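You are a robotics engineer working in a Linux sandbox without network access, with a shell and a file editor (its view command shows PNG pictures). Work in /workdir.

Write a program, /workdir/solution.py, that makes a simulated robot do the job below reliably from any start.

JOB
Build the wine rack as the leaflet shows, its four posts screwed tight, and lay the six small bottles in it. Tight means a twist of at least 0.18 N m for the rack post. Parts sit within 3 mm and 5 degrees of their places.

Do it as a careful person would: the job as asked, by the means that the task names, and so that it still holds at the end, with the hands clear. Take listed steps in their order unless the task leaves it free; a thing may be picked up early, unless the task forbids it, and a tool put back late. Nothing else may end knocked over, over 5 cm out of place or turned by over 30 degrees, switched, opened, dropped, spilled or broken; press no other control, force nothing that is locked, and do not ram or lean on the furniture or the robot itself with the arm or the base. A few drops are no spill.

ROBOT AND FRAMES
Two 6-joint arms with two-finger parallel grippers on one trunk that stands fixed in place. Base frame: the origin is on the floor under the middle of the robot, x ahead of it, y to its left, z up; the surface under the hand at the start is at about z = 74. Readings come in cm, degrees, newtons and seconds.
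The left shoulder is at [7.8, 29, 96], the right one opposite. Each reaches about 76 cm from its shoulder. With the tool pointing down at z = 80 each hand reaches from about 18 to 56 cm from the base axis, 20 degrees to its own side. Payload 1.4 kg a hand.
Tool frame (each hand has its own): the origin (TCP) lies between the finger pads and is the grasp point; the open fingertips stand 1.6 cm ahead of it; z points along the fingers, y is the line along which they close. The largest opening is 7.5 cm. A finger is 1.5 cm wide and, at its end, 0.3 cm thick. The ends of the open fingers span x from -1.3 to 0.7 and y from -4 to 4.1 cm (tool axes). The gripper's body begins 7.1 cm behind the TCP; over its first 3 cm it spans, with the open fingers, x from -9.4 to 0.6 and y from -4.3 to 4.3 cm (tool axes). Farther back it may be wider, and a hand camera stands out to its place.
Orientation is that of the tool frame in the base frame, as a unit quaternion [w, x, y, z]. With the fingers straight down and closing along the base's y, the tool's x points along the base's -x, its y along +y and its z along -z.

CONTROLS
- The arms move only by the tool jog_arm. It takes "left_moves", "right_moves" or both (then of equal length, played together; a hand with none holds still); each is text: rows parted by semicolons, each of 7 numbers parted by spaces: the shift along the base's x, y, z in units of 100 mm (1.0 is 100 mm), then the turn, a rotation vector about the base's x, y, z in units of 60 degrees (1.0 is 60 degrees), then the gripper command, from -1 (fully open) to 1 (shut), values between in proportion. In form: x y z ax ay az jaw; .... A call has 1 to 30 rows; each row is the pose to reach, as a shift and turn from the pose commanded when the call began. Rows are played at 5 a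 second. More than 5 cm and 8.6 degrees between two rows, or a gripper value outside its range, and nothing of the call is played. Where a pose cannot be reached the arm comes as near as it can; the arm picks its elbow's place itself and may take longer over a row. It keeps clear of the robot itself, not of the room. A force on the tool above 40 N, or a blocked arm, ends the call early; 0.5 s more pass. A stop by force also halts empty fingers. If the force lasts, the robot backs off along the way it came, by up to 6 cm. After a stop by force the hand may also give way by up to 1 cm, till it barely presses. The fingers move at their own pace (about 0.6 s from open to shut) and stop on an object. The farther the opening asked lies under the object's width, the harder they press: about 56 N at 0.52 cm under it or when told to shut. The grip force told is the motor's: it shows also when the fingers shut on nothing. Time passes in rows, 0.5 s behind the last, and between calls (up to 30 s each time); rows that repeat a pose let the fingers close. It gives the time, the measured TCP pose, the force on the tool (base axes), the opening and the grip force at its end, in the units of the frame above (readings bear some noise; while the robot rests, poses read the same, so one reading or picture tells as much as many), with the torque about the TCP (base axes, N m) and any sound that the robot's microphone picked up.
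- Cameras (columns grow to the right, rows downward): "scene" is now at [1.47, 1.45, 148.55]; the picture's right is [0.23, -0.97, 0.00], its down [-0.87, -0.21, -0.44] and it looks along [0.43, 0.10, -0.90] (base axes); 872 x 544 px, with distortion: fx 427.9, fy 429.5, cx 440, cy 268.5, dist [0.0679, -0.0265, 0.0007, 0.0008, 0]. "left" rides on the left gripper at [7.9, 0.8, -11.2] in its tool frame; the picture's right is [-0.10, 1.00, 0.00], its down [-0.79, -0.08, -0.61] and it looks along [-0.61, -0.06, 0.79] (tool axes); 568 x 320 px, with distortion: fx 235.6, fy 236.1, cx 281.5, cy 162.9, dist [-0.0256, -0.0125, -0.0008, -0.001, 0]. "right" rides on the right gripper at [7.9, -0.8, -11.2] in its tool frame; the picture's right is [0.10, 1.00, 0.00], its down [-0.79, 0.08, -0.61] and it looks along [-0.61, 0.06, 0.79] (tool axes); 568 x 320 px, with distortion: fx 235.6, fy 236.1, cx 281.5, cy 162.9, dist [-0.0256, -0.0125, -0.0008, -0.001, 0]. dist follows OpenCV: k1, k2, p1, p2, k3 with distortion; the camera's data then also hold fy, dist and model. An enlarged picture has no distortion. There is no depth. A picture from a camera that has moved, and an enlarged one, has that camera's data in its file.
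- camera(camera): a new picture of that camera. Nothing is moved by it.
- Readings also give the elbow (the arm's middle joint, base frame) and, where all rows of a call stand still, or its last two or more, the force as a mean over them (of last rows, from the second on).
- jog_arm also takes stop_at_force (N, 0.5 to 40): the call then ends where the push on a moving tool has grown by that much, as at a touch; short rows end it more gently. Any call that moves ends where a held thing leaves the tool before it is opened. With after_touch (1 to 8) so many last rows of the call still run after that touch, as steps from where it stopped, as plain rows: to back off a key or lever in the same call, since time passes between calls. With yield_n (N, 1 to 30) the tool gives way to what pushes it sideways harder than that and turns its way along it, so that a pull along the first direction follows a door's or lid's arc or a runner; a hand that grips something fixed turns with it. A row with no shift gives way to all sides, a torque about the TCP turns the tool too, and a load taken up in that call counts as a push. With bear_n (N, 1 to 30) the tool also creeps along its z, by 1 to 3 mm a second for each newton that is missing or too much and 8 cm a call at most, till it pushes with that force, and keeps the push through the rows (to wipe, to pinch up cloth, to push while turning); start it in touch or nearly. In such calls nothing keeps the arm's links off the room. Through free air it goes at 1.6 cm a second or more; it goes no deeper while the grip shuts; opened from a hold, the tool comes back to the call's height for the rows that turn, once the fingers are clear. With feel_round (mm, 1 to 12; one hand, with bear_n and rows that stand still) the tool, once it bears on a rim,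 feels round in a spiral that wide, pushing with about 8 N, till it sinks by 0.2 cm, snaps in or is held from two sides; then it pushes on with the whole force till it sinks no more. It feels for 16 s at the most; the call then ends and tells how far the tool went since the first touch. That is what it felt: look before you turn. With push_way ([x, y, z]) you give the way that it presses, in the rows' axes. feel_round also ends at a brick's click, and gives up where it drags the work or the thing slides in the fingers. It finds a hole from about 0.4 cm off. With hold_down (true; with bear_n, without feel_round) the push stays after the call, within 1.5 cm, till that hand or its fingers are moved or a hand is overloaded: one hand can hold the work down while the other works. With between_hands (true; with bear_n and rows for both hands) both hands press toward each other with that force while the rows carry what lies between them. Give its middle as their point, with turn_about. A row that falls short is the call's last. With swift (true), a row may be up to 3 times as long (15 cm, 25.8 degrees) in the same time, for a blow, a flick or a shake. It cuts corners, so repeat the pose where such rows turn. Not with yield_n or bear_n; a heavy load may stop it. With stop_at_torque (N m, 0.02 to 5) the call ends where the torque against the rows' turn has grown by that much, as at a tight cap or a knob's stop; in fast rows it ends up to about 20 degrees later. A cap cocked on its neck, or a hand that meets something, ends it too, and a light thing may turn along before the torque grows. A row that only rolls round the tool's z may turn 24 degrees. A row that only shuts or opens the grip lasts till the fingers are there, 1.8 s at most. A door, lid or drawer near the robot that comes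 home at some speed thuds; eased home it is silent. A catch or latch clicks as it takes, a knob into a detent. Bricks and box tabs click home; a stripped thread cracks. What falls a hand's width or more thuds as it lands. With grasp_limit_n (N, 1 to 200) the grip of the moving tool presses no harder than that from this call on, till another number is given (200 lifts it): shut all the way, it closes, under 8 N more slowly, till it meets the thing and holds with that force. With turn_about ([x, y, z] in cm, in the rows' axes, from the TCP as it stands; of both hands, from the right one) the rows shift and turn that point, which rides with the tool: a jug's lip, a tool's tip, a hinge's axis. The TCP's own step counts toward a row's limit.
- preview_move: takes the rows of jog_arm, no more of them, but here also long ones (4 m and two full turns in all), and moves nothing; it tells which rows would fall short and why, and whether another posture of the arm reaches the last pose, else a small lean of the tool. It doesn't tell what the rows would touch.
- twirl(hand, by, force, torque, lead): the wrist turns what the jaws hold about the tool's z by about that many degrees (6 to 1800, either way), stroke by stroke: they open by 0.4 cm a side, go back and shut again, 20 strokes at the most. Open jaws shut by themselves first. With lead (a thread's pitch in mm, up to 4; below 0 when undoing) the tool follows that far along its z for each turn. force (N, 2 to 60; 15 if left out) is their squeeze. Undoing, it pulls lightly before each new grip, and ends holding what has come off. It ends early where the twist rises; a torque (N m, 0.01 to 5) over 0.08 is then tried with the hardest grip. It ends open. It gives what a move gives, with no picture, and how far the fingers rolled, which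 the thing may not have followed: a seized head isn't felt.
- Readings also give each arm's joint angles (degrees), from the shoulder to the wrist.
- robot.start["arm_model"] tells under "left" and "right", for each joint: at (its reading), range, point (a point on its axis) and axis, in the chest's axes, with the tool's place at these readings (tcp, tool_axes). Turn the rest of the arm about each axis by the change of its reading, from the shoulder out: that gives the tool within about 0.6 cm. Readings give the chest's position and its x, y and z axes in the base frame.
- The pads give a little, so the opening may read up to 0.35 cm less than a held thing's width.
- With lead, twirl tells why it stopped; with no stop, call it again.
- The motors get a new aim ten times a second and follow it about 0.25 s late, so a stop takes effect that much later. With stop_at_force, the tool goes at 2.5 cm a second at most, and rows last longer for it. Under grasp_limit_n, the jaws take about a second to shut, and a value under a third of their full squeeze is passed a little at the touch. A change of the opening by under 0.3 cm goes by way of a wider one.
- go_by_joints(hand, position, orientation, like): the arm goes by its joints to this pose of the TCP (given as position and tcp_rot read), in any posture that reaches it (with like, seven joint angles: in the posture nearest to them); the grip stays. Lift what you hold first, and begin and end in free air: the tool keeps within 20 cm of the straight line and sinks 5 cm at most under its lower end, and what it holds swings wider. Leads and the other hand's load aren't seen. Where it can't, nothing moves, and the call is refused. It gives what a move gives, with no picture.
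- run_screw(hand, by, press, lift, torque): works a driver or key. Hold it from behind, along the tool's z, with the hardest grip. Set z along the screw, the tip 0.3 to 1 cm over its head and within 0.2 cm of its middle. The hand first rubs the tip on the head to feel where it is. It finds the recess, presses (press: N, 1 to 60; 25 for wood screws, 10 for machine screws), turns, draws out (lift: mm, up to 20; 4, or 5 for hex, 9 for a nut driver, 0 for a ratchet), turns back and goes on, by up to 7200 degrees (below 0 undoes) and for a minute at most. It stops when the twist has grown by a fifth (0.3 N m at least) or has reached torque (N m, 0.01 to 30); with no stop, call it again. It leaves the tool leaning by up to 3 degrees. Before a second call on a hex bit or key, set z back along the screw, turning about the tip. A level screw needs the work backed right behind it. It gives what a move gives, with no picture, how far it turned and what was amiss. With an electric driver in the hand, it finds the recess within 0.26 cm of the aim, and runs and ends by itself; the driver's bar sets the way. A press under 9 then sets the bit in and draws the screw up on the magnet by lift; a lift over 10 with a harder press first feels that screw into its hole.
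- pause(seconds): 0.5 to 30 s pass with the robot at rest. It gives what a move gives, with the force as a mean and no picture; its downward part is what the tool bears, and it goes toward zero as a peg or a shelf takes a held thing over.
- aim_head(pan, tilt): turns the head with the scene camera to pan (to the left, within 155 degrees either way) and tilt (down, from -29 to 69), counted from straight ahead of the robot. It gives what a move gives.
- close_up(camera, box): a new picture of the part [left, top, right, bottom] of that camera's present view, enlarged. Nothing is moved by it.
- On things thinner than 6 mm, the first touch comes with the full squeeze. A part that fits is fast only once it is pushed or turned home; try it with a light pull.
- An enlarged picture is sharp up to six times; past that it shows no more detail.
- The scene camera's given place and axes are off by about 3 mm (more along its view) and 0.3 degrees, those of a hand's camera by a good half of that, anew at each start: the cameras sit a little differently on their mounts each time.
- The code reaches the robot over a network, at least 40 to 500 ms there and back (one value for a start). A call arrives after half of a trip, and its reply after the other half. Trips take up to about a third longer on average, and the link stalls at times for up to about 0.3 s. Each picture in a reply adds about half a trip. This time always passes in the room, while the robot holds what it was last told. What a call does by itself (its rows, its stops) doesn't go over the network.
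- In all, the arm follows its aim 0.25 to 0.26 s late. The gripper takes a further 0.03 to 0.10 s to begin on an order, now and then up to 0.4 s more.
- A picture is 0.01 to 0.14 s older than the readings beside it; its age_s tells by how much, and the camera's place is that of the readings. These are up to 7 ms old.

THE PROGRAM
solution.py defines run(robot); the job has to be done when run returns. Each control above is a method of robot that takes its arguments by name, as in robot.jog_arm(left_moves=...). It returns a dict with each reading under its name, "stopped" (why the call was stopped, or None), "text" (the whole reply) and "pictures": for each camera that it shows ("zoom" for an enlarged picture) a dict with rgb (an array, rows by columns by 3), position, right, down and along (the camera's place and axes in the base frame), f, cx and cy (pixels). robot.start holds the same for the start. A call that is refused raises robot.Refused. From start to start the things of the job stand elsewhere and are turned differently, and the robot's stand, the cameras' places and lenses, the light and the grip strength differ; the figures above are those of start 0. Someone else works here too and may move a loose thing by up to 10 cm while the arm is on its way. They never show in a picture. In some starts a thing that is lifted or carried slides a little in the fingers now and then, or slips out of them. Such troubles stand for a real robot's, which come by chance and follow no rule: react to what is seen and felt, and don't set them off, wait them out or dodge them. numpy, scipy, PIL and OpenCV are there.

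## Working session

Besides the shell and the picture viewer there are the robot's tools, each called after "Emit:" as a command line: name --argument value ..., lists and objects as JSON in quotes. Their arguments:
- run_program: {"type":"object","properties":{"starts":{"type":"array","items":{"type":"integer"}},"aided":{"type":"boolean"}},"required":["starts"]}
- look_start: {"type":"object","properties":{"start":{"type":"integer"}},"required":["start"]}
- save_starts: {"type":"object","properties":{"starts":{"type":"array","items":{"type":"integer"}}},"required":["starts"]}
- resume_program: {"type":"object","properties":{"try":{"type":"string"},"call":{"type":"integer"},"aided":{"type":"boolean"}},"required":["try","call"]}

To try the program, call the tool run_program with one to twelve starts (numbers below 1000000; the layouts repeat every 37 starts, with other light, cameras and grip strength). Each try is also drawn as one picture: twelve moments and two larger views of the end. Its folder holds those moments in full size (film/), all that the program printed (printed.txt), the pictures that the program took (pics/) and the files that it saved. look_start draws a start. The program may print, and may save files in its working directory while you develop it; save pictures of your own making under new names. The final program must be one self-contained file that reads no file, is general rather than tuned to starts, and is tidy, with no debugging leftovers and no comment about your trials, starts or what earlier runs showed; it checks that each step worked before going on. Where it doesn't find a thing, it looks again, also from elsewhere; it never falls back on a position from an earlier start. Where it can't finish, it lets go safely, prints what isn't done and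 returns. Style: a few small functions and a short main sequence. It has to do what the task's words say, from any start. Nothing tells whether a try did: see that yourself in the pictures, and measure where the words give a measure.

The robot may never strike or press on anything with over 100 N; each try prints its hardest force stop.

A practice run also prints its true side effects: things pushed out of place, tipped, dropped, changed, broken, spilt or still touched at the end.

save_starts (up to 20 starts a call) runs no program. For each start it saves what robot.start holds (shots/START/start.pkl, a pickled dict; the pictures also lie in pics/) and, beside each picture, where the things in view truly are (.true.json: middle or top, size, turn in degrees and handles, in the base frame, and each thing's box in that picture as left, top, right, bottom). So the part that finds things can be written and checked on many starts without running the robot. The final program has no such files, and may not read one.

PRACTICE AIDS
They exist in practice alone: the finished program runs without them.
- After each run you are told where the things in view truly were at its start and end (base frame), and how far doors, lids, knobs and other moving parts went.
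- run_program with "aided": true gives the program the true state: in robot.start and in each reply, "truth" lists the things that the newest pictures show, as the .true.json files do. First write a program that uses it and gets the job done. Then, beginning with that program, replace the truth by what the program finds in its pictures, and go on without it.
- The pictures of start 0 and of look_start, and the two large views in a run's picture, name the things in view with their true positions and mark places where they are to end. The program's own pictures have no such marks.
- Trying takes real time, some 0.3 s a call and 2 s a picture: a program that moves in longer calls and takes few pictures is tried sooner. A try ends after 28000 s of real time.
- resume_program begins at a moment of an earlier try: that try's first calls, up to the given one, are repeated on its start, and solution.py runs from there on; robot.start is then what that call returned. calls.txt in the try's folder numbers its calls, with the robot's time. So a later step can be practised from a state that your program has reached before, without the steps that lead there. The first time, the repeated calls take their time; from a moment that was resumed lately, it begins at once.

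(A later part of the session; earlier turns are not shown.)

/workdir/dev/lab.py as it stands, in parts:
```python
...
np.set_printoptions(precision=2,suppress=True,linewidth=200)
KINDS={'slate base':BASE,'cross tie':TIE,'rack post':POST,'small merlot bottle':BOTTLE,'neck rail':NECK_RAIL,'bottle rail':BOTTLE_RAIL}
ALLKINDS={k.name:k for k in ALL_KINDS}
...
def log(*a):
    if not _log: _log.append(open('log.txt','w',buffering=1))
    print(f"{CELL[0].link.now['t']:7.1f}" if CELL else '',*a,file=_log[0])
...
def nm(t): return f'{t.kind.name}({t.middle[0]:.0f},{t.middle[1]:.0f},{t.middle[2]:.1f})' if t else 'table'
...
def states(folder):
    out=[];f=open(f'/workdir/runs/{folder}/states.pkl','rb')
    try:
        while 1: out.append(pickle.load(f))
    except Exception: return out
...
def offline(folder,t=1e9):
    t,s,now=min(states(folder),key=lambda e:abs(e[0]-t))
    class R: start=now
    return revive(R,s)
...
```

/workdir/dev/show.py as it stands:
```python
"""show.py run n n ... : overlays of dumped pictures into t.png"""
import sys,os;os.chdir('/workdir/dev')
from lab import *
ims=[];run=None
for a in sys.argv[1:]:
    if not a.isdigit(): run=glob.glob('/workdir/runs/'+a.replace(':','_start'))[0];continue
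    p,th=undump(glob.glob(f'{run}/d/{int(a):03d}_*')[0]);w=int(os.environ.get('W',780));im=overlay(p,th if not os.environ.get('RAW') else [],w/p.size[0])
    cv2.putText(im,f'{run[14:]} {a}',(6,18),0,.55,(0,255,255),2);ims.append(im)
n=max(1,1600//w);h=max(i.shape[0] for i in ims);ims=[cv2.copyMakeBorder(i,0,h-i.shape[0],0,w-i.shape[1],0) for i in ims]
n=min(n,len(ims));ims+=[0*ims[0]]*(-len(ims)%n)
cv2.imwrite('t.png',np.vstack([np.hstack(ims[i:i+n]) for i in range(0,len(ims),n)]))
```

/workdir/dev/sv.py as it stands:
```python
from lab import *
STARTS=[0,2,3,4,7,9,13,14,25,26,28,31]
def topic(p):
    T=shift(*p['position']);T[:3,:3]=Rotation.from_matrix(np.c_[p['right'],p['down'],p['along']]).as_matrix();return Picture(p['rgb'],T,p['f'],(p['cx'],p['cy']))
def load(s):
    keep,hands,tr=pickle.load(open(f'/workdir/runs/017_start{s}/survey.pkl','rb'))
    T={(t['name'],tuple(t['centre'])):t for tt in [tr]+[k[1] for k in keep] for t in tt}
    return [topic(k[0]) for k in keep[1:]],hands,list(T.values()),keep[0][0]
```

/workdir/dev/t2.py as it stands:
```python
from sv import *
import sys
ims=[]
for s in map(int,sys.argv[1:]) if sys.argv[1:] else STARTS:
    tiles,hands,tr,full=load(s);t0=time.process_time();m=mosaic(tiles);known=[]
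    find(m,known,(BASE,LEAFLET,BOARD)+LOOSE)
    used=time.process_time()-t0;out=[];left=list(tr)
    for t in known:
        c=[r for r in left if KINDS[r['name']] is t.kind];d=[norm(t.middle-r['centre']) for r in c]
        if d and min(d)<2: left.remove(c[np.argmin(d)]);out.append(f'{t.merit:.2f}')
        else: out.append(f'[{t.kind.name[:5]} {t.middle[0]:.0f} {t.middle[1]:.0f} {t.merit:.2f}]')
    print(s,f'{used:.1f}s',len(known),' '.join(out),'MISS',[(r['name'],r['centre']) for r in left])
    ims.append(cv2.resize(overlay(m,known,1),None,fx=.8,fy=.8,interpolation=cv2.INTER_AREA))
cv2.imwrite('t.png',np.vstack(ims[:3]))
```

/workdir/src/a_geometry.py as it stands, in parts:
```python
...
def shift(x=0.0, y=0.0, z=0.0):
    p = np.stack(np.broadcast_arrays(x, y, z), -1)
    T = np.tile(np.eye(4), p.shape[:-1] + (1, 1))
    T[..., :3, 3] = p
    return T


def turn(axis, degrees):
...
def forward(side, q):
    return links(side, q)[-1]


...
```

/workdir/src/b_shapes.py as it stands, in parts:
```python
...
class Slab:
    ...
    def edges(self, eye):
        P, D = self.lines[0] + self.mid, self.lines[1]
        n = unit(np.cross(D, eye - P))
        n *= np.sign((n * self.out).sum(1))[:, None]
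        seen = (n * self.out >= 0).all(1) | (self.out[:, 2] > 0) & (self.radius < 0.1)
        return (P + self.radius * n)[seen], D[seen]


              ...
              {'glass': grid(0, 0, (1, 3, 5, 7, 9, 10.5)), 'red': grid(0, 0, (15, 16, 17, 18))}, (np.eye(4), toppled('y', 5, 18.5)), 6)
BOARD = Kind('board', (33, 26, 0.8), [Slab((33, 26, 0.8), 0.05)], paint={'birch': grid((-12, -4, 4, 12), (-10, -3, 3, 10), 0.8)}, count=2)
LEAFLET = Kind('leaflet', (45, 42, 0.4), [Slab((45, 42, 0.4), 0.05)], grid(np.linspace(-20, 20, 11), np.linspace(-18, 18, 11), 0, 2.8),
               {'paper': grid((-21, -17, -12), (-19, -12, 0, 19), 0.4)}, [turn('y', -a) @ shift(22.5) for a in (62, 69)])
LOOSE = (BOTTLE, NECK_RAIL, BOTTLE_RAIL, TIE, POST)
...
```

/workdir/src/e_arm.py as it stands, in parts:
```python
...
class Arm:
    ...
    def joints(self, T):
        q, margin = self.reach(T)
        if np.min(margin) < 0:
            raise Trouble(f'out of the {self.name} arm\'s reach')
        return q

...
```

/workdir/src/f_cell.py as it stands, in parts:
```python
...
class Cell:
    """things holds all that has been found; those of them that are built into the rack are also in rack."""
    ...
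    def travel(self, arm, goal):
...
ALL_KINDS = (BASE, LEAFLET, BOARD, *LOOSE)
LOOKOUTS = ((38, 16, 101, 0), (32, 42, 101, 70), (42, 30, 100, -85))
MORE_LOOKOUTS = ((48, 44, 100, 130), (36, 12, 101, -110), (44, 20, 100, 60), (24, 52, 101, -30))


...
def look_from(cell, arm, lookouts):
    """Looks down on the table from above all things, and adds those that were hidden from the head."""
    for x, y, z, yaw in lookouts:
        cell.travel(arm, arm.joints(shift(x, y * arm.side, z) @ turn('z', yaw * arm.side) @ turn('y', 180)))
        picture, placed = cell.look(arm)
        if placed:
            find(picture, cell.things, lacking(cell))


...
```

View /workdir/dev/t.png

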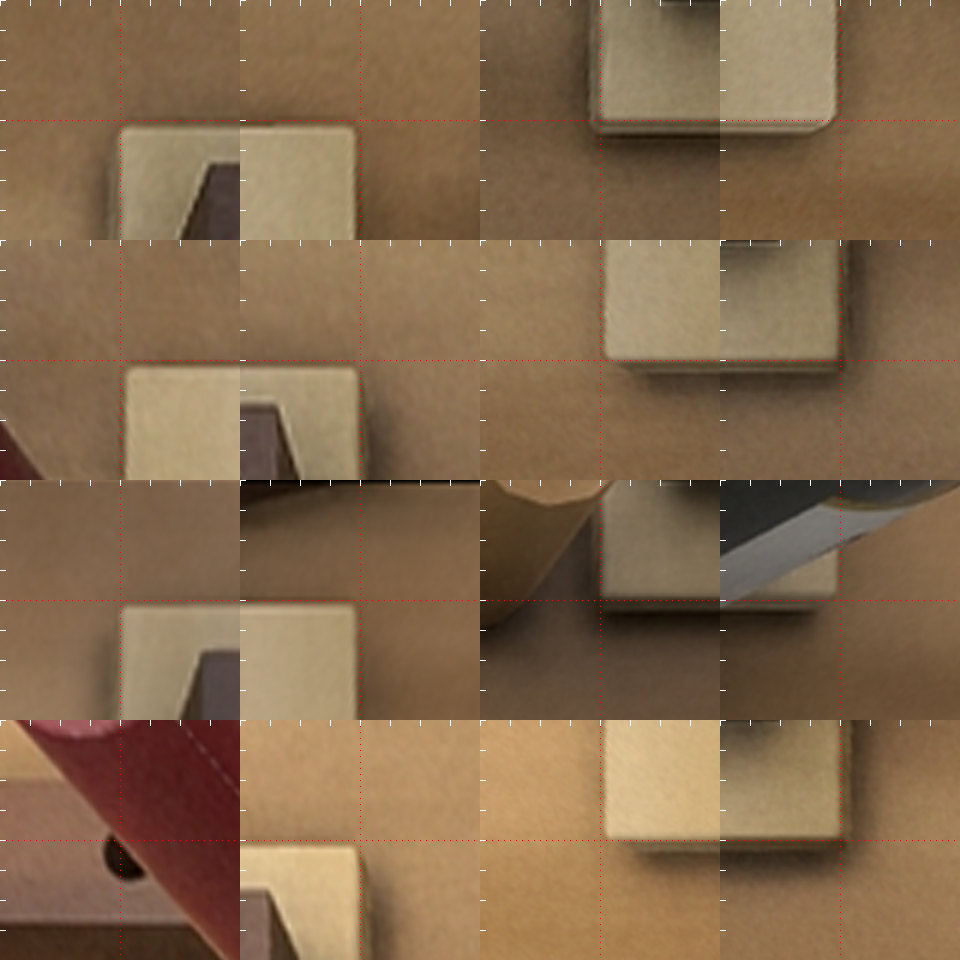

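```bash
cd /workdir; sed -i 's/ | (self.out\[:, 2\] > 0) & (self.radius < 0.1)//; s/(33, 26, 0.8), \[Slab((33, 26, 0.8), 0.05)\]/(34, 26, 0.8), [Slab((34, 26, 0.8), 0.15)]/' src/b_shapes.py
python - <<'E'
s=open('src/f_cell.py').read()
s=s.replace('''LOOKOUTS = ((38, 16, 101, 0), (32, 42, 101, 70), (42, 30, 100, -85))
MORE_LOOKOUTS = ((48, 44, 100, 130), (36, 12, 101, -110), (44, 20, 100, 60), (24, 52, 101, -30))
''','''LOOKOUTS = ((25, 8, 82, 82, 90, 0), (-25, 20, 70, 80, 100, 70), (5, 38, 46, 82, 80, -85))
MORE_LOOKOUTS = ((-30, 40, 42, 82, 90, 105), (-55, 10, 80, 82, 90, -70), (38, 30, 56, 82, 90, -100))
''')
s=s.replace('''    for x, y, z, yaw in lookouts:
        cell.travel(arm, arm.joints(shift(x, y * arm.side, z) @ turn('z', yaw * arm.side) @ turn('y', 180)))
''','''    for q in lookouts:
        cell.travel(arm, np.array(q, float))
''')
open('src/f_cell.py','w').write(s)
E
cd dev; python t2.py 0 31 7 13 26 9| sed 's/ 0\./ ./g;s/small merlot //g' | cut -c1-90; python - <<'E'
from lab import *
for q in LOOKOUTS+MORE_LOOKOUTS:
    T=forward(1,np.array(q,float));c=T@[7.9,.8,-11.2,1];d=T[:3,:3]@[-.61,-.06,.79];print(T[:3,3],'cam',c[:3],'sees',c[:3]+d*(74-c[2])/d[2])
E
```

```text
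0 7.2s 19 .93 [leafl 70 0 .71] [board 36 35 .80] [board 36 -30 .74] .91 .86 .84 .82 .79 .9
31 6.2s 20 .89 [leafl 72 3 .65] [board 41 -29 .92] [board 41 35 .72] .93 .87 .84 .82 .82 .
7 7.2s 18 .97 [leafl 74 -1 .69] [board 40 -35 .82] [board 40 30 .65] .86 .82 .80 .72 .71 .
13 6.0s 20 .93 [leafl 79 2 .58] [board 46 -35 .76] [board 46 29 .74] .90 .87 .87 .89 .90 .
26 6.2s 19 .93 [leafl 75 -2 .59] [board 35 30 .76] [board 35 -34 .74] .94 .86 .86 .79 .72 
9 6.9s 19 .79 [leafl 72 3 .67] [board 40 35 .74] [board 40 -29 .68] .94 .89 .90 .84 .78 .9
[ 32.43  17.68 103.73] cam [ 24.26  22.37 113.73] sees [59.68  2.08 74.  ]
[ 41.21  45.11 102.42] cam [ 40.39  34.81 111.46] sees [43.73 81.4  74.  ]
[ 53.5   27.28 101.43] cam [ 52.13  37.2  110.82] sees [57.25 -5.16 74.  ]
[ 51.53  51.38 102.79] cam [ 53.83  43.66 113.91] sees [43.84 73.3  74.  ]
[ 21.51  59.35 103.99] cam [ 13.2   60.91 114.81] sees [47.3 54.1 74. ]
[ 44.1    5.73 103.21] cam [ 48.63  11.89 114.62] sees [ 30.46 -11.61  74.  ]
```

```bash
cd /workdir; sed -i 's/^LOOKOUTS = .*/LOOKOUTS = ((30, 8, 82, 82, 90, 45), (-25, 20, 70, 80, 100, -65), (5, 38, 46, 82, 80, -105))/; s/^MORE_LOOKOUTS = .*/MORE_LOOKOUTS = ((-15, 35, 47, 82, 90, 110), (-55, 10, 80, 82, 90, -70), (25, 30, 56, 82, 90, -112))/' src/f_cell.py
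sed -i "s/{'paper': grid((-21, -17, -12), (-19, -12, 0, 19), 0.4)}, /{'paper': grid((-21, -17, -12), (-19, -12, 0, 19), 0.4), 'oak': grid(-23.8, (-19, -8, 8, 19), 0.4)},\n               /" src/b_shapes.py; cd dev;  python t2.py 0 26 28 13 7| sed 's/ 0\./ ./g;s/small merlot //g' | cut -c1-90
```

```text
0 6.1s 19 .93 [leafl 70 0 .71] [board 36 35 .80] [board 36 -30 .74] .91 .86 .84 .82 .79 .9
26 6.2s 19 .93 [leafl 67 -2 .73] [board 35 30 .76] [board 35 -34 .74] .95 .87 .86 .77 .72 
28 6.6s 20 .85 [leafl 79 -2 .61] [board 45 34 .79] [board 45 -29 .65] .90 .89 .87 .87 .79 
13 6.1s 20 .93 [leafl 80 2 .55] [board 46 -35 .76] [board 46 29 .74] .90 .89 .88 .87 .90 .
7 6.2s 19 .97 [leafl 74 -1 .69] [board 40 -35 .85] [board 40 31 .59] .86 .82 .80 .74 .71 .
```

Emit:
run_program --starts '[0,1,3,6,9,12,13,14,25,26,28,31]' --aided true

```text
start 0: the program ran to its end; ended at 72 s after 28 calls; force stops 0; side effects: none; picture: runs/018_start0/film.png
truly, at the start (base frame, cm): slate base middle [40.8, 2.2, 76.1], turned -86.0 degrees; neck rail middle [35.0, 23.5, 76.6], turned 0.0 degrees; bottle rail middle [35.0, 28.7, 76.2], turned 0.0 degrees; cross tie middle [43.5, 40.0, 75.4], turned -100.0 degrees; small merlot bottle middle [20.8, 56.7, 83.2], turned -153.0 degrees; small merlot bottle middle [35.0, 54.4, 83.2], turned -32.0 degrees; small merlot bottle middle [46.8, 55.5, 83.2], turned -107.0 degrees; neck rail middle [35.0, -18.5, 76.6], turned 0.0 degrees; bottle rail middle [35.0, -23.7, 76.2], turned 0.0 degrees; cross tie middle [46.8, -32.0, 75.4], turned 6.0 degrees; small merlot bottle middle [23.7, -7.8, 83.2], turned 61.0 degrees; small merlot bottle middle [32.6, -29.3, 84.0], turned -3.0 degrees; small merlot bottle middle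 [66.5, -42.1, 76.5], turned -96.0 degrees; rack post middle [50.1, 44.6, 79.8], turned -158.0 degrees; rack post middle [26.2, 15.7, 79.0], turned -132.0 degrees; rack post middle [54.9, -23.6, 79.0], turned -76.0 degrees
truly, at the end (base frame, cm): slate base middle [40.8, 2.2, 76.1], turned -86.0 degrees; neck rail middle [35.0, 23.5, 76.6], turned 0.0 degrees; bottle rail middle [35.0, 28.7, 76.2], turned 0.0 degrees; cross tie middle [43.5, 40.0, 75.4], turned -100.0 degrees; small merlot bottle middle [20.8, 56.7, 83.2], turned -153.0 degrees; small merlot bottle middle [35.0, 54.4, 83.2], turned -32.0 degrees; small merlot bottle middle [46.8, 55.5, 83.2], turned -107.0 degrees; neck rail middle [35.0, -18.5, 76.6], turned 0.0 degrees; bottle rail middle [35.0, -23.7, 76.2], turned 0.0 degrees; cross tie middle [46.8, -32.0, 75.4], turned 6.0 degrees; small merlot bottle middle [23.7, -7.8, 83.2], turned 61.0 degrees; small merlot bottle middle [32.6, -29.3, 84.0], turned -3.0 degrees; small merlot bottle middle [66.5, -42.1, 76.5], turned -96.0 degrees; rack post middle [50.1, 44.6, 79.8], turned -158.0 degrees; rack post middle [26.2, 15.7, 79.0], turned -132.0 degrees; rack post middle [54.9, -23.6, 79.0], turned -76.0 degrees
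[] 81 12

start 1: the program ran to its end; ended at 64 s after 28 calls; force stops 0; side effects: none; picture: runs/018_start1/film.png
truly, at the start (base frame, cm): slate base middle [34.0, 2.5, 76.1], turned -91.0 degrees; neck rail middle [35.2, 24.0, 76.6], turned -2.0 degrees; bottle rail middle [35.4, 29.2, 76.2], turned -2.0 degrees; cross tie middle [21.1, 50.7, 75.2], turned -85.0 degrees; small merlot bottle middle [28.7, 41.4, 84.0], turned -22.0 degrees; small merlot bottle middle [36.9, 60.9, 76.3], turned -179.0 degrees; small merlot bottle middle [44.9, 44.2, 84.0], turned 1.0 degrees; neck rail middle [35.0, -18.5, 76.6], turned 0.0 degrees; bottle rail middle [31.5, -46.9, 75.4], turned 176.0 degrees; cross tie middle [38.4, -24.3, 75.4], turned -180.0 degrees; small merlot bottle middle [22.9, -25.1, 84.0], turned 164.0 degrees; small merlot bottle middle [64.5, -21.7, 76.4], turned 88.0 degrees; small merlot bottle middle [49.5, -36.0, 84.0], turned -59.0 degrees; rack post middle [22.0, 35.4, 79.8], turned 86.0 degrees; rack post middle [18.4, 12.2, 79.0], turned 10.0 degrees; rack post middle [46.7, -8.8, 79.0], turned 79.0 degrees
truly, at the end (base frame, cm): slate base middle [34.0, 2.5, 76.1], turned -91.0 degrees; neck rail middle [35.2, 24.0, 76.6], turned -2.0 degrees; bottle rail middle [35.4, 29.2, 76.2], turned -2.0 degrees; cross tie middle [21.1, 50.7, 75.2], turned -85.0 degrees; small merlot bottle middle [28.7, 41.4, 84.0], turned -22.0 degrees; small merlot bottle middle [36.9, 60.9, 76.3], turned -179.0 degrees; small merlot bottle middle [44.9, 44.2, 84.0], turned 1.0 degrees; neck rail middle [35.0, -18.5, 76.6], turned 0.0 degrees; bottle rail middle [31.5, -46.9, 75.4], turned 176.0 degrees; cross tie middle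 [38.4, -24.3, 75.4], turned -180.0 degrees; small merlot bottle middle [22.9, -25.1, 84.0], turned 164.0 degrees; small merlot bottle middle [64.5, -21.7, 76.4], turned 88.0 degrees; small merlot bottle middle [49.5, -36.0, 84.0], turned -59.0 degrees; rack post middle [22.0, 35.4, 79.8], turned 86.0 degrees; rack post middle [18.4, 12.2, 79.0], turned 10.0 degrees; rack post middle [46.7, -8.8, 79.0], turned 79.0 degrees
[] 78 12

start 3: the program ran to its end; ended at 68 s after 28 calls; force stops 0; side effects: none; picture: runs/018_start3/film.png
truly, at the start (base frame, cm): slate base middle [38.0, -12.1, 76.1], turned -88.0 degrees; neck rail middle [35.9, 8.4, 76.6], turned 0.0 degrees; bottle rail middle [35.9, 13.6, 76.2], turned 0.0 degrees; cross tie middle [44.4, 19.3, 75.4], turned 0.0 degrees; small merlot bottle middle [20.1, 23.9, 84.0], turned -104.0 degrees; small merlot bottle middle [40.4, 30.8, 84.0], turned -112.0 degrees; small merlot bottle middle [26.3, 40.7, 83.2], turned -94.0 degrees; neck rail middle [42.4, -63.6, 75.9], turned 165.0 degrees; bottle rail middle [35.0, -38.7, 76.2], turned 0.0 degrees; cross tie middle [43.5, -44.5, 75.4], turned 0.0 degrees; small merlot bottle middle [19.4, -51.5, 84.0], turned -91.0 degrees; small merlot bottle middle [27.8, -14.0, 76.4], turned 175.0 degrees; small merlot bottle middle [66.0, -50.5, 76.7], turned 135.0 degrees; rack post middle [27.2, 26.4, 79.8], turned -147.0 degrees; rack post middle [37.4, 40.8, 79.0], turned 90.0 degrees; rack post middle [26.2, -54.6, 79.8], turned -122.0 degrees
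truly, at the end (base frame, cm): slate base middle [38.0, -12.1, 76.1], turned -88.0 degrees; neck rail middle [35.9, 8.4, 76.6], turned 0.0 degrees; bottle rail middle [35.9, 13.6, 76.2], turned 0.0 degrees; cross tie middle [44.4, 19.3, 75.4], turned 0.0 degrees; small merlot bottle middle [20.1, 23.9, 84.0], turned -104.0 degrees; small merlot bottle middle [40.4, 30.8, 84.0], turned -112.0 degrees; small merlot bottle middle [26.3, 40.7, 83.2], turned -94.0 degrees; neck rail middle [42.4, -63.6, 75.9], turned 165.0 degrees; bottle rail middle [35.0, -38.7, 76.2], turned 0.0 degrees; cross tie middle [43.5, -44.5, 75.4], turned 0.0 degrees; small merlot bottle middle [19.4, -51.5, 84.0], turned -91.0 degrees; small merlot bottle middle [27.8, -14.0, 76.4], turned 175.0 degrees; small merlot bottle middle [66.0, -50.5, 76.7], turned 135.0 degrees; rack post middle [27.2, 26.4, 79.8], turned -147.0 degrees; rack post middle [37.4, 40.8, 79.0], turned 90.0 degrees; rack post middle [26.2, -54.6, 79.8], turned -122.0 degrees
[] 99 14

start 6: the program ran to its end; ended at 60 s after 28 calls; force stops 0; side effects: none; picture: runs/018_start6/film.png
truly, at the start (base frame, cm): slate base middle [45.2, 3.3, 76.1], turned -93.0 degrees; neck rail middle [40.9, 24.8, 76.6], turned -178.0 degrees; bottle rail middle [40.0, 28.7, 76.2], turned 0.0 degrees; cross tie middle [54.5, 46.5, 75.4], turned -89.0 degrees; small merlot bottle middle [33.5, 51.0, 83.2], turned -161.0 degrees; small merlot bottle middle [25.4, 54.4, 83.2], turned 114.0 degrees; small merlot bottle middle [45.8, 55.2, 83.2], turned -151.0 degrees; neck rail middle [24.4, 1.9, 75.9], turned 92.0 degrees; bottle rail middle [40.0, -23.7, 76.2], turned 0.0 degrees; cross tie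 middle [56.2, -36.7, 75.4], turned 83.0 degrees; small merlot bottle middle [38.2, -29.9, 84.0], turned -74.0 degrees; small merlot bottle middle [49.4, -36.4, 84.0], turned -23.0 degrees; small merlot bottle middle [27.7, -46.9, 83.2], turned 112.0 degrees; rack post middle [35.3, 42.4, 79.8], turned 18.0 degrees; rack post middle [48.8, 33.4, 79.8], turned 167.0 degrees; rack post middle [50.6, -48.8, 79.0], turned -91.0 degrees
truly, at the end (base frame, cm): slate base middle [45.2, 3.3, 76.1], turned -93.0 degrees; neck rail middle [40.9, 24.8, 76.6], turned -178.0 degrees; bottle rail middle [40.0, 28.7, 76.2], turned 0.0 degrees; cross tie middle [54.5, 46.5, 75.4], turned -89.0 degrees; small merlot bottle middle [33.5, 51.0, 83.2], turned -161.0 degrees; small merlot bottle middle [25.4, 54.4, 83.2], turned 114.0 degrees; small merlot bottle middle [45.8, 55.2, 83.2], turned -151.0 degrees; neck rail middle [24.4, 1.9, 75.9], turned 92.0 degrees; bottle rail middle [40.0, -23.7, 76.2], turned 0.0 degrees; cross tie middle [56.2, -36.7, 75.4], turned 83.0 degrees; small merlot bottle middle [38.2, -29.9, 84.0], turned -74.0 degrees; small merlot bottle middle [49.4, -36.4, 84.0], turned -23.0 degrees; small merlot bottle middle [27.7, -46.9, 83.2], turned 112.0 degrees; rack post middle [35.3, 42.4, 79.8], turned 18.0 degrees; rack post middle [48.8, 33.4, 79.8], turned 167.0 degrees; rack post middle [50.6, -48.8, 79.0], turned -91.0 degrees
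[] 70 11

start 9: the program ran to its end; ended at 69 s after 28 calls; force stops 0; side effects: none; picture: runs/018_start9/film.png
truly, at the start (base frame, cm): slate base middle [37.9, 3.1, 76.1], turned 168.0 degrees; neck rail middle [40.0, 23.5, 76.6], turned 0.0 degrees; bottle rail middle [40.0, 28.7, 76.2], turned 0.0 degrees; cross tie middle [46.0, 51.7, 75.1], turned 93.0 degrees; small merlot bottle middle [28.2, 60.0, 76.4], turned -178.0 degrees; small merlot bottle middle [38.7, 40.6, 84.0], turned -34.0 degrees; small merlot bottle middle [56.1, 36.5, 84.0], turned 51.0 degrees; neck rail middle [40.0, -18.5, 76.6], turned 0.0 degrees; bottle rail middle [40.0, -23.7, 76.2], turned 0.0 degrees; cross tie middle [60.5, -41.5, 74.6], turned -77.0 degrees; small merlot bottle middle [24.4, -37.9, 84.0], turned -27.0 degrees; small merlot bottle middle [40.9, -55.1, 76.3], turned -6.0 degrees; small merlot bottle middle [40.8, -35.1, 84.0], turned -70.0 degrees; rack post middle [45.3, 35.2, 79.8], turned 81.0 degrees; rack post middle [39.0, 52.9, 79.0], turned -50.0 degrees; rack post middle [24.0, -14.4, 79.0], turned -124.0 degrees
truly, at the end (base frame, cm): slate base middle [37.9, 3.1, 76.1], turned 168.0 degrees; neck rail middle [40.0, 23.5, 76.6], turned 0.0 degrees; bottle rail middle [40.0, 28.7, 76.2], turned 0.0 degrees; cross tie middle [46.0, 51.7, 75.1], turned 93.0 degrees; small merlot bottle middle [28.2, 60.0, 76.4], turned -178.0 degrees; small merlot bottle middle [38.7, 40.6, 84.0], turned -34.0 degrees; small merlot bottle middle [56.1, 36.5, 84.0], turned 51.0 degrees; neck rail middle [40.0, -18.5, 76.6], turned 0.0 degrees; bottle rail middle [40.0, -23.7, 76.2], turned 0.0 degrees; cross tie middle [60.5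, -41.5, 74.6], turned -77.0 degrees; small merlot bottle middle [24.4, -37.9, 84.0], turned -27.0 degrees; small merlot bottle middle [40.9, -55.1, 76.3], turned -6.0 degrees; small merlot bottle middle [40.8, -35.1, 84.0], turned -70.0 degrees; rack post middle [45.3, 35.2, 79.8], turned 81.0 degrees; rack post middle [39.0, 52.9, 79.0], turned -50.0 degrees; rack post middle [24.0, -14.4, 79.0], turned -124.0 degrees
[] 96 12

start 12: the program ran to its end; ended at 70 s after 28 calls; force stops 0; side effects: none; picture: runs/018_start12/film.png
truly, at the start (base frame, cm): slate base middle [47.1, -5.4, 76.1], turned -91.0 degrees; neck rail middle [45.0, 13.5, 76.6], turned 0.0 degrees; bottle rail middle [45.0, 18.7, 76.2], turned 0.0 degrees; cross tie middle [60.3, 32.5, 75.4], turned 84.0 degrees; small merlot bottle middle [37.2, 31.3, 84.0], turned 29.0 degrees; small merlot bottle middle [36.9, 41.1, 83.2], turned -95.0 degrees; small merlot bottle middle [53.8, 34.5, 84.0], turned -166.0 degrees; neck rail middle [52.4, -33.0, 76.6], turned 176.0 degrees; bottle rail middle [60.4, -6.1, 75.4], turned 101.0 degrees; cross tie middle [53.5, -39.5, 75.4], turned 0.0 degrees; small merlot bottle middle [37.6, -50.4, 84.0], turned 164.0 degrees; small merlot bottle middle [40.6, -42.3, 84.0], turned 119.0 degrees; small merlot bottle middle [59.7, -65.3, 76.3], turned 5.0 degrees; rack post middle [44.8, 23.7, 79.8], turned 120.0 degrees; rack post middle [28.6, -9.5, 79.0], turned -57.0 degrees; rack post middle [29.4, -47.9, 79.8], turned 22.0 degrees
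truly, at the end (base frame, cm): slate base middle [47.1, -5.4, 76.1], turned -91.0 degrees; neck rail middle [45.0, 13.5, 76.6], turned 0.0 degrees; bottle rail middle [45.0, 18.7, 76.2], turned 0.0 degrees; cross tie middle [60.3, 32.5, 75.4], turned 84.0 degrees; small merlot bottle middle [37.2, 31.3, 84.0], turned 29.0 degrees; small merlot bottle middle [36.9, 41.1, 83.2], turned -95.0 degrees; small merlot bottle middle [53.8, 34.5, 84.0], turned -166.0 degrees; neck rail middle [52.4, -33.0, 76.6], turned 176.0 degrees; bottle rail middle [60.4, -6.1, 75.4], turned 101.0 degrees; cross tie middle [53.5, -39.5, 75.4], turned 0.0 degrees; small merlot bottle middle [37.6, -50.4, 84.0], turned 164.0 degrees; small merlot bottle middle [40.6, -42.3, 84.0], turned 119.0 degrees; small merlot bottle middle [59.7, -65.3, 76.3], turned 5.0 degrees; rack post middle [44.8, 23.7, 79.8], turned 120.0 degrees; rack post middle [28.6, -9.5, 79.0], turned -57.0 degrees; rack post middle [29.4, -47.9, 79.8], turned 22.0 degrees
[] 85 12

start 13: the program ran to its end; ended at 65 s after 29 calls; force stops 0; side effects: none; picture: runs/018_start13/film.png
truly, at the start (base frame, cm): slate base middle [39.4, -2.6, 76.1], turned 85.0 degrees; neck rail middle [45.0, 18.5, 76.6], turned 0.0 degrees; bottle rail middle [45.0, 23.7, 76.2], turned 0.0 degrees; cross tie middle [37.7, 40.2, 75.4], turned -74.0 degrees; small merlot bottle middle [49.0, 48.9, 83.2], turned -103.0 degrees; small merlot bottle middle [48.6, 36.7, 84.0], turned -11.0 degrees; small merlot bottle middle [56.9, 32.8, 84.0], turned -27.0 degrees; neck rail middle [45.0, -23.5, 76.6], turned 0.0 degrees; bottle rail middle [45.0, -28.7, 76.2], turned 0.0 degrees; cross tie middle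 [54.3, -52.0, 74.6], turned -177.0 degrees; small merlot bottle middle [35.1, -40.0, 84.0], turned -149.0 degrees; small merlot bottle middle [33.9, -51.8, 83.2], turned -71.0 degrees; small merlot bottle middle [67.3, -32.3, 83.2], turned -30.0 degrees; rack post middle [61.3, 2.5, 79.0], turned 96.0 degrees; rack post middle [61.7, 47.1, 79.0], turned 163.0 degrees; rack post middle [75.3, -31.7, 79.0], turned -83.0 degrees
truly, at the end (base frame, cm): slate base middle [39.4, -2.6, 76.1], turned 85.0 degrees; neck rail middle [45.0, 18.5, 76.6], turned 0.0 degrees; bottle rail middle [45.0, 23.7, 76.2], turned 0.0 degrees; cross tie middle [37.7, 40.2, 75.4], turned -74.0 degrees; small merlot bottle middle [49.0, 48.9, 83.2], turned -103.0 degrees; small merlot bottle middle [48.6, 36.7, 84.0], turned -11.0 degrees; small merlot bottle middle [56.9, 32.8, 84.0], turned -27.0 degrees; neck rail middle [45.0, -23.5, 76.6], turned 0.0 degrees; bottle rail middle [45.0, -28.7, 76.2], turned 0.0 degrees; cross tie middle [54.3, -52.0, 74.6], turned -177.0 degrees; small merlot bottle middle [35.1, -40.0, 84.0], turned -149.0 degrees; small merlot bottle middle [33.9, -51.8, 83.2], turned -71.0 degrees; small merlot bottle middle [67.3, -32.3, 83.2], turned -30.0 degrees; rack post middle [61.3, 2.5, 79.0], turned 96.0 degrees; rack post middle [61.7, 47.1, 79.0], turned 163.0 degrees; rack post middle [75.3, -31.7, 79.0], turned -83.0 degrees
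[] 92 11

start 14: the program ran to its end; ended at 65 s after 29 calls; force stops 0; side effects: none; picture: runs/018_start14/film.png
truly, at the start (base frame, cm): slate base middle [34.2, -18.5, 76.1], turned 0.0 degrees; neck rail middle [31.1, 0.3, 76.3], turned -26.0 degrees; bottle rail middle [34.9, 14.3, 76.2], turned 3.0 degrees; cross tie middle [43.5, 19.6, 75.4], turned 2.0 degrees; small merlot bottle middle [24.2, 20.2, 77.2], turned 133.0 degrees; small merlot bottle middle [31.7, 41.2, 83.2], turned -137.0 degrees; small merlot bottle middle [39.0, 44.3, 76.4], turned 0.0 degrees; neck rail middle [35.0, -33.5, 76.6], turned 0.0 degrees; bottle rail middle [35.0, -38.7, 76.2], turned 0.0 degrees; cross tie middle [38.4, -42.9, 75.4], turned 6.0 degrees; small merlot bottle middle [20.5, -52.5, 84.0], turned -114.0 degrees; small merlot bottle middle [34.1, -60.3, 83.2], turned 49.0 degrees; small merlot bottle middle [65.6, -51.5, 76.8], turned -95.0 degrees; rack post middle [48.6, 40.2, 79.0], turned -82.0 degrees; rack post middle [34.1, 17.8, 76.1], turned -110.0 degrees; rack post middle [26.3, -45.4, 79.8], turned -42.0 degrees
truly, at the end (base frame, cm): slate base middle [34.2, -18.5, 76.1], turned 0.0 degrees; neck rail middle [31.1, 0.3, 76.3], turned -26.0 degrees; bottle rail middle [34.9, 14.3, 76.2], turned 3.0 degrees; cross tie middle [43.5, 19.6, 75.4], turned 2.0 degrees; small merlot bottle middle [24.2, 20.2, 77.2], turned 133.0 degrees; small merlot bottle middle [31.7, 41.2, 83.2], turned -137.0 degrees; small merlot bottle middle [39.0, 44.3, 76.4], turned 0.0 degrees; neck rail middle [35.0, -33.5, 76.6], turned 0.0 degrees; bottle rail middle [35.0, -38.7, 76.2], turned 0.0 degrees; cross tie middle [38.4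, -42.9, 75.4], turned 6.0 degrees; small merlot bottle middle [20.5, -52.5, 84.0], turned -114.0 degrees; small merlot bottle middle [34.1, -60.3, 83.2], turned 49.0 degrees; small merlot bottle middle [65.6, -51.5, 76.8], turned -95.0 degrees; rack post middle [48.6, 40.2, 79.0], turned -82.0 degrees; rack post middle [34.1, 17.8, 76.1], turned -110.0 degrees; rack post middle [26.3, -45.4, 79.8], turned -42.0 degrees
[] 76 11

start 25: the program ran to its end; ended at 67 s after 29 calls; force stops 0; side effects: none; picture: runs/018_start25/film.png
truly, at the start (base frame, cm): slate base middle [46.8, 3.2, 76.1], turned -91.0 degrees; neck rail middle [40.0, 23.5, 76.6], turned 0.0 degrees; bottle rail middle [40.0, 28.7, 76.2], turned 0.0 degrees; cross tie middle [37.0, 35.4, 75.4], turned -171.0 degrees; small merlot bottle middle [52.4, 36.6, 84.0], turned 75.0 degrees; small merlot bottle middle [28.0, 16.3, 83.2], turned 117.0 degrees; small merlot bottle middle [46.2, 44.8, 84.0], turned 63.0 degrees; neck rail middle [39.3, -17.3, 76.6], turned 0.0 degrees; bottle rail middle [39.3, -22.5, 76.2], turned 0.0 degrees; cross tie middle [47.9, -28.2, 75.4], turned 0.0 degrees; small merlot bottle middle [39.3, -47.1, 83.2], turned -65.0 degrees; small merlot bottle middle [62.5, -28.5, 83.2], turned -101.0 degrees; small merlot bottle middle [70.3, -36.4, 76.8], turned -138.0 degrees; rack post middle [42.0, 52.7, 75.3], turned -6.0 degrees; rack post middle [50.4, 52.9, 79.0], turned 80.0 degrees; rack post middle [31.7, -6.7, 79.0], turned 101.0 degrees
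truly, at the end (base frame, cm): slate base middle [46.8, 3.2, 76.1], turned -91.0 degrees; neck rail middle [40.0, 23.5, 76.6], turned 0.0 degrees; bottle rail middle [40.0, 28.7, 76.2], turned 0.0 degrees; cross tie middle [37.0, 35.4, 75.4], turned -171.0 degrees; small merlot bottle middle [52.4, 36.6, 84.0], turned 75.0 degrees; small merlot bottle middle [28.0, 16.3, 83.2], turned 117.0 degrees; small merlot bottle middle [46.2, 44.8, 84.0], turned 63.0 degrees; neck rail middle [39.3, -17.3, 76.6], turned 0.0 degrees; bottle rail middle [39.3, -22.5, 76.2], turned 0.0 degrees; cross tie middle [47.9, -28.2, 75.4], turned 0.0 degrees; small merlot bottle middle [39.3, -47.1, 83.2], turned -65.0 degrees; small merlot bottle middle [62.5, -28.5, 83.2], turned -101.0 degrees; small merlot bottle middle [70.3, -36.4, 76.8], turned -138.0 degrees; rack post middle [42.0, 52.7, 75.3], turned -6.0 degrees; rack post middle [50.4, 52.9, 79.0], turned 80.0 degrees; rack post middle [31.7, -6.7, 79.0], turned 101.0 degrees
[] 87 12

start 26: the program ran to its end; ended at 73 s after 28 calls; force stops 0; side effects: none; picture: runs/018_start26/film.png
truly, at the start (base frame, cm): slate base middle [37.5, -2.5, 76.1], turned -90.0 degrees; neck rail middle [35.0, 18.5, 76.6], turned 0.0 degrees; bottle rail middle [35.0, 23.7, 76.2], turned 0.0 degrees; cross tie middle [43.5, 29.5, 75.4], turned 0.0 degrees; small merlot bottle middle [22.1, 41.3, 84.0], turned -64.0 degrees; small merlot bottle middle [38.9, 47.1, 83.2], turned -102.0 degrees; small merlot bottle middle [39.8, 39.5, 84.0], turned -66.0 degrees; neck rail middle [35.0, -23.5, 76.6], turned 0.0 degrees; bottle rail middle [32.4, -33.6, 76.2], turned 167.0 degrees; cross tie middle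 [50.5, -10.6, 74.6], turned -89.0 degrees; small merlot bottle middle [27.5, -44.0, 84.0], turned -11.0 degrees; small merlot bottle middle [37.1, -60.7, 76.3], turned -177.0 degrees; small merlot bottle middle [48.3, -53.1, 83.2], turned 27.0 degrees; rack post middle [50.2, 48.7, 75.3], turned -3.0 degrees; rack post middle [19.6, 9.5, 79.0], turned 94.0 degrees; rack post middle [58.4, -36.8, 75.3], turned -85.0 degrees
truly, at the end (base frame, cm): slate base middle [37.5, -2.5, 76.1], turned -90.0 degrees; neck rail middle [35.0, 18.5, 76.6], turned 0.0 degrees; bottle rail middle [35.0, 23.7, 76.2], turned 0.0 degrees; cross tie middle [43.5, 29.5, 75.4], turned 0.0 degrees; small merlot bottle middle [22.1, 41.3, 84.0], turned -64.0 degrees; small merlot bottle middle [38.9, 47.1, 83.2], turned -102.0 degrees; small merlot bottle middle [39.8, 39.5, 84.0], turned -66.0 degrees; neck rail middle [35.0, -23.5, 76.6], turned 0.0 degrees; bottle rail middle [32.4, -33.6, 76.2], turned 167.0 degrees; cross tie middle [50.5, -10.6, 74.6], turned -89.0 degrees; small merlot bottle middle [27.5, -44.0, 84.0], turned -11.0 degrees; small merlot bottle middle [37.1, -60.7, 76.3], turned -177.0 degrees; small merlot bottle middle [48.3, -53.1, 83.2], turned 27.0 degrees; rack post middle [50.2, 48.7, 75.3], turned -3.0 degrees; rack post middle [19.6, 9.5, 79.0], turned 94.0 degrees; rack post middle [58.4, -36.8, 75.3], turned -85.0 degrees
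[] 94 13

start 28: the program ran to its end; ended at 67 s after 30 calls; force stops 0; side effects: none; picture: runs/018_start28/film.png
truly, at the start (base frame, cm): slate base middle [56.7, 1.6, 76.1], turned 90.0 degrees; neck rail middle [44.6, 22.6, 76.6], turned 0.0 degrees; bottle rail middle [44.6, 27.8, 76.2], turned 0.0 degrees; cross tie middle [38.5, 37.2, 75.4], turned -104.0 degrees; small merlot bottle middle [33.6, 54.1, 83.2], turned 39.0 degrees; small merlot bottle middle [59.3, 41.9, 84.0], turned -115.0 degrees; small merlot bottle middle [39.3, 2.2, 83.2], turned -76.0 degrees; neck rail middle [45.0, -18.5, 76.6], turned 0.0 degrees; bottle rail middle [45.0, -23.7, 76.2], turned 0.0 degrees; cross tie middle [63.2, -37.1, 75.3], turned 127.0 degrees; small merlot bottle middle [30.6, -45.6, 83.2], turned 67.0 degrees; small merlot bottle middle [41.0, -32.1, 84.0], turned 151.0 degrees; small merlot bottle middle [41.6, -11.3, 83.2], turned -108.0 degrees; rack post middle [54.7, 55.2, 79.0], turned 153.0 degrees; rack post middle [32.0, 36.7, 79.8], turned -6.0 degrees; rack post middle [28.2, -37.1, 79.8], turned -9.0 degrees
truly, at the end (base frame, cm): slate base middle [56.7, 1.6, 76.1], turned 90.0 degrees; neck rail middle [44.6, 22.6, 76.6], turned 0.0 degrees; bottle rail middle [44.6, 27.8, 76.2], turned 0.0 degrees; cross tie middle [38.5, 37.2, 75.4], turned -104.0 degrees; small merlot bottle middle [33.6, 54.1, 83.2], turned 39.0 degrees; small merlot bottle middle [59.3, 41.9, 84.0], turned -115.0 degrees; small merlot bottle middle [39.3, 2.2, 83.2], turned -76.0 degrees; neck rail middle [45.0, -18.5, 76.6], turned 0.0 degrees; bottle rail middle [45.0, -23.7, 76.2], turned 0.0 degrees; cross tie middle [63.2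, -37.1, 75.3], turned 127.0 degrees; small merlot bottle middle [30.6, -45.6, 83.2], turned 67.0 degrees; small merlot bottle middle [41.0, -32.1, 84.0], turned 151.0 degrees; small merlot bottle middle [41.6, -11.3, 83.2], turned -108.0 degrees; rack post middle [54.7, 55.2, 79.0], turned 153.0 degrees; rack post middle [32.0, 36.7, 79.8], turned -6.0 degrees; rack post middle [28.2, -37.1, 79.8], turned -9.0 degrees
[] 95 12

start 31: the program ran to its end; ended at 65 s after 28 calls; force stops 0; side effects: none; picture: runs/018_start31/film.png
truly, at the start (base frame, cm): slate base middle [42.5, 2.5, 76.1], turned -90.0 degrees; neck rail middle [40.0, 23.5, 76.6], turned 0.0 degrees; bottle rail middle [40.0, 28.7, 76.2], turned 0.0 degrees; cross tie middle [56.2, 51.9, 75.1], turned -93.0 degrees; small merlot bottle middle [37.3, 50.3, 83.2], turned -11.0 degrees; small merlot bottle middle [45.7, 36.0, 84.0], turned -104.0 degrees; small merlot bottle middle [47.7, 60.5, 76.3], turned -178.0 degrees; neck rail middle [55.7, 0.8, 75.9], turned 80.0 degrees; bottle rail middle [40.0, -23.7, 76.2], turned 0.0 degrees; cross tie middle [37.0, -29.9, 75.4], turned 179.0 degrees; small merlot bottle middle [41.5, -55.3, 76.3], turned -4.0 degrees; small merlot bottle middle [30.3, -46.3, 83.2], turned -96.0 degrees; small merlot bottle middle [43.9, -36.1, 84.0], turned 47.0 degrees; rack post middle [30.3, 15.3, 79.0], turned 63.0 degrees; rack post middle [24.7, 32.7, 79.8], turned -127.0 degrees; rack post middle [32.2, -34.4, 79.8], turned -157.0 degrees
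truly, at the end (base frame, cm): slate base middle [42.5, 2.5, 76.1], turned -90.0 degrees; neck rail middle [40.0, 23.5, 76.6], turned 0.0 degrees; bottle rail middle [40.0, 28.7, 76.2], turned 0.0 degrees; cross tie middle [56.2, 51.9, 75.1], turned -93.0 degrees; small merlot bottle middle [37.3, 50.3, 83.2], turned -11.0 degrees; small merlot bottle middle [45.7, 36.0, 84.0], turned -104.0 degrees; small merlot bottle middle [47.7, 60.5, 76.3], turned -178.0 degrees; neck rail middle [55.7, 0.8, 75.9], turned 80.0 degrees; bottle rail middle [40.0, -23.7, 76.2], turned 0.0 degrees; cross tie middle [37.0, -29.9, 75.4], turned 179.0 degrees; small merlot bottle middle [41.5, -55.3, 76.3], turned -4.0 degrees; small merlot bottle middle [30.3, -46.3, 83.2], turned -96.0 degrees; small merlot bottle middle [43.9, -36.1, 84.0], turned 47.0 degrees; rack post middle [30.3, 15.3, 79.0], turned 63.0 degrees; rack post middle [24.7, 32.7, 79.8], turned -127.0 degrees; rack post middle [32.2, -34.4, 79.8], turned -157.0 degrees
[] 79 12
```

```bash
cd /workdir/dev
cat > ev.py <<'E'
from lab import *
for f in sorted(glob.glob(f'/workdir/runs/{sys.argv[1]}_*')):
    f=os.path.basename(f);S=states(f);c=offline(f);U={(t['name'],tuple(t['centre'])):t for e in S for t in e[2].get('truth',[])};left=list(U.values());A=[];B=[];N=[];odd=[]
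    for t in c.all(BASE,*LOOSE):
        k=[r for r in left if KINDS[r['name']] is t.kind];d=[norm(t.middle-r['centre']) for r in k]
        if d and min(d)<3: r=k[np.argmin(d)];left.remove(r);A.append(t.middle);B.append(r['centre']);N.append(t)
        else: odd.append(nm(t))
    A,B=np.array(A),np.array(B);M=cv2.estimateAffinePartial2D(A[:,:2].copy(),B[:,:2].copy(),ransacReprojThreshold=.4)[0];e=np.c_[A[:,:2]@M[:,:2].T+M[:,2],A[:,2]]-B
    print(f,'scale %.4f'%norm(M[0,:2]),'shift',np.median(A-B,0),'med %.2f'%np.median(norm(e,axis=1)),[(nm(t),str(v)) for t,v in zip(N,e) if norm(v)>.45],'extra',odd,'miss',[(r['name'],r['centre']) for r in left])
E
python ev.py 018; grep -h "lacking" ../runs/018_*/log.txt | sed 's/\[.*lacking/ lacking/' | grep -v "lacking \[\]"; grep -h "find" ../runs/018_*/log.txt | grep -v "base(" | cut -c1-200;  cut -c1-220 ../runs/018_start3/log.txt
```

```text
018_start0 scale 1.0006 shift [0.25 0.12 0.05] med 0.06 [] extra ['post(26,-41,79.8)'] miss []
018_start1 scale 1.0008 shift [-0.49  0.41  0.05] med 0.07 [] extra ['post(27,-32,79.8)', 'post(43,26,76.1)'] miss [('rack post', [18.4, 12.2, 79.0])]
018_start12 scale 0.9989 shift [0.39 0.44 0.05] med 0.05 [('bottle(60,-64,76.5)', '[-0.18  0.42  0.2 ]')] extra ['post(46,-57,79.0)'] miss []
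018_start13 scale 0.9988 shift [ 0.01 -0.1   0.05] med 0.05 [] extra ['post(48,-40,79.8)'] miss []
018_start14 scale 1.0015 shift [ 0.23 -0.07  0.03] med 0.07 [('bottle(66,-52,76.5)', '[ 0.37 -0.18 -0.3 ]'), ('neck rail(31,0,75.8)', '[ 0.19 -0.   -0.45]')] extra ['post(18,-62,79.0)'] miss []
018_start25 scale 0.9991 shift [-0.19 -0.07  0.05] med 0.05 [] extra ['post(31,-36,79.8)'] miss []
018_start26 scale 1.0010 shift [-0.44  0.11  0.05] med 0.06 [] extra ['post(20,-10,79.0)', 'post(59,-55,75.3)'] miss [('rack post', [50.2, 48.7, 75.3])]
018_start28 scale 0.9997 shift [-0.32  0.45  0.05] med 0.06 [] extra ['post(50,-35,79.8)'] miss []
018_start3 scale 1.0003 shift [-0.09  0.47  0.05] med 0.07 [] extra ['post(51,-36,76.1)'] miss []
018_start31 scale 1.0011 shift [0.15 0.62 0.05] med 0.06 [] extra ['post(32,-8,79.0)'] miss []
018_start6 scale 1.0004 shift [-0.06  0.26  0.05] med 0.05 [] extra ['cross tie(68,-62,75.2)', 'post(39,-46,79.0)'] miss [('cross tie', [56.2, -36.7, 75.4])]
018_start9 scale 1.0000 shift [-0.28  0.28  0.05] med 0.07 [] extra ['cross tie(71,-64,75.2)', 'post(36,-13,79.0)'] miss [('cross tie', [46.0, 51.7, 75.1])]
   14.7  find 1 6.5s  lacking ['post']
   13.5  find 1 6.3s  lacking ['post']
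   30.3  find 3 0.8s  lacking ['post']
   35.8  find 5 0.7s  lacking ['post']
   33.8  find 3 0.9s ['post(59,-55,75.3) 0.59'] lacking []
   30.3  find 3 0.8s [] lacking ['post']
   35.8  find 5 0.7s [] lacking ['post']
   40.4  find 7 0.5s ['post(51,-36,76.1) 0.61'] lacking []
    0.0    resync left [0. 0. 0. 0. 0. 0.]
    5.7    resync right [0.  0.  0.  0.1 0.  0. ]
   13.5  find 1 6.3s ['base(38,-12,76.1) 0.92', 'leaflet(69,-19,94.8) 0.68', 'board(36,20,74.4) 0.70', 'board(35,-44,74.4) 0.64', 'bottle(28,-13,76.5) 0.89', 'bottle(41,31,84.0) 0.89', 'bottle(26,41,83.2) 0.85', 'bottle(
   30.3    move l 1 [ 30.53  11.99 103.79] err [-0.27 -0.1  -0.12  0.01  0.8  -0.25] dq [ 0.2  0.2  0.1  0.4 -0.4  0. ] sag [-0.1  -0.1  -0.05 -0.2   0.2   0.  ] lag [0.4  1.15 0.98 0.9  0.8  0.9 ]
   30.3  look l 2 ok moved [ 0.13  1.62 -0.3   1.95  3.4  -2.01] off [-2.05  1.79 -0.67  2.84 -0.33 -4.05] [0.29 0.16 0.25] sup 0.80 1459
   30.3  find 3 0.8s [] lacking ['post']
   35.8    move l 1 [ 37.14  52.24 104.15] err [-0.45 -0.03  0.15  0.17  0.3   0.68] dq [-0.11 -0.55  0.44  0.39  0.38  0.52] sag [-0.04  0.17 -0.27 -0.4   0.01 -0.26] lag [0.37 1.29 1.09 1.   0.71 1.03]
   35.8  look l 4 ok moved [ 1.02 -1.57  0.03 -1.21 -0.1  -0.17] off [ 0.16  0.19  0.91  3.56 -1.13 -1.77] [1.41 0.49 0.2 ] sup 0.77 469
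   35.8  find 5 0.7s [] lacking ['post']
   40.4    move l 1 [ 56.6   27.36 102.22] err [ 0.23 -0.14  0.2   0.39 -1.01 -0.1 ] dq [ 0.32 -0.51  0.72 -1.19  0.52  0.1 ] sag [-0.21  0.43 -0.63  0.1  -0.25 -0.31] lag [0.3  1.41 1.26 1.25 0.85 1.05]
   40.4  look l 6 ok moved [-0.1   0.23  0.02  0.35  0.03  0.11] off [-0.23  0.2   0.68  3.61 -0.46 -2.13] [1.35 0.48 0.13] sup 0.79 924
   40.4  find 7 0.5s ['post(51,-36,76.1) 0.61'] lacking []
   51.3    move l 1 [-10.71  56.11 105.4 ] err [-0.14  0.04 -0.18 -0.31 -0.53 -0.2 ] dq [-0.3   0.67 -0.38  0.26 -0.37 -0.42] sag [-0.05  0.1  -0.44 -0.03 -0.06 -0.1 ] lag [0.23 1.57 1.34 1.31 0.95 1.15]
   58.9    move r 1 [ 30.38 -12.27 103.21] err [-0.43 -0.18 -0.71 -0.88  1.92  0.02] dq [ 0.   0.6  1.   0.5 -0.2  0. ] sag [ 0.   -0.3  -0.5  -0.25  0.1   0.  ] lag [0.45 1.05 0.75 0.88 0.85 0.9 ]
   58.9  look r 8 ok moved [-0.04 -0.31 -0.13 -3.72  0.99  0.78] off [ 0.96  1.69 -1.26  2.32  2.71 -0.04] [0.15 0.15 0.25] sup 0.87 1583
   63.9    move r 1 [ 37.09 -51.97 104.26] err [-0.35 -0.    0.25 -0.07 -0.36 -0.51] dq [-0.26 -0.84  0.56 -0.02 -0.04  0.26] sag [ 0.13  0.12 -0.78 -0.24  0.12 -0.13] lag [0.39 1.27 0.9  0.88 0.86 0.97]
   63.9  look r 9 ok moved [-0.15  1.12 -0.11  0.94  0.47  0.21] off [1.29 0.26 0.36 2.94 2.04 0.22] [0.65 0.51 0.14] sup 0.76 1045
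   67.8    move r 1 [ 55.8  -26.33 102.37] err [ 0.2   0.17  0.42 -0.43 -1.06  0.48] dq [ 0.34 -0.42  0.03 -0.58  0.47 -0.27] sag [-0.04  0.33 -0.79  0.05 -0.12  0.01] lag [0.3  1.37 0.91 1.03 0.98 0.89]
   67.8  look r 10 ok moved [ 0.1  -0.6  -0.02 -0.11 -0.29 -0.2 ] off [ 0.31  0.38 -0.04  2.73  2.24 -0.53] [0.58 0.59 0.04] sup 0.73 731
```

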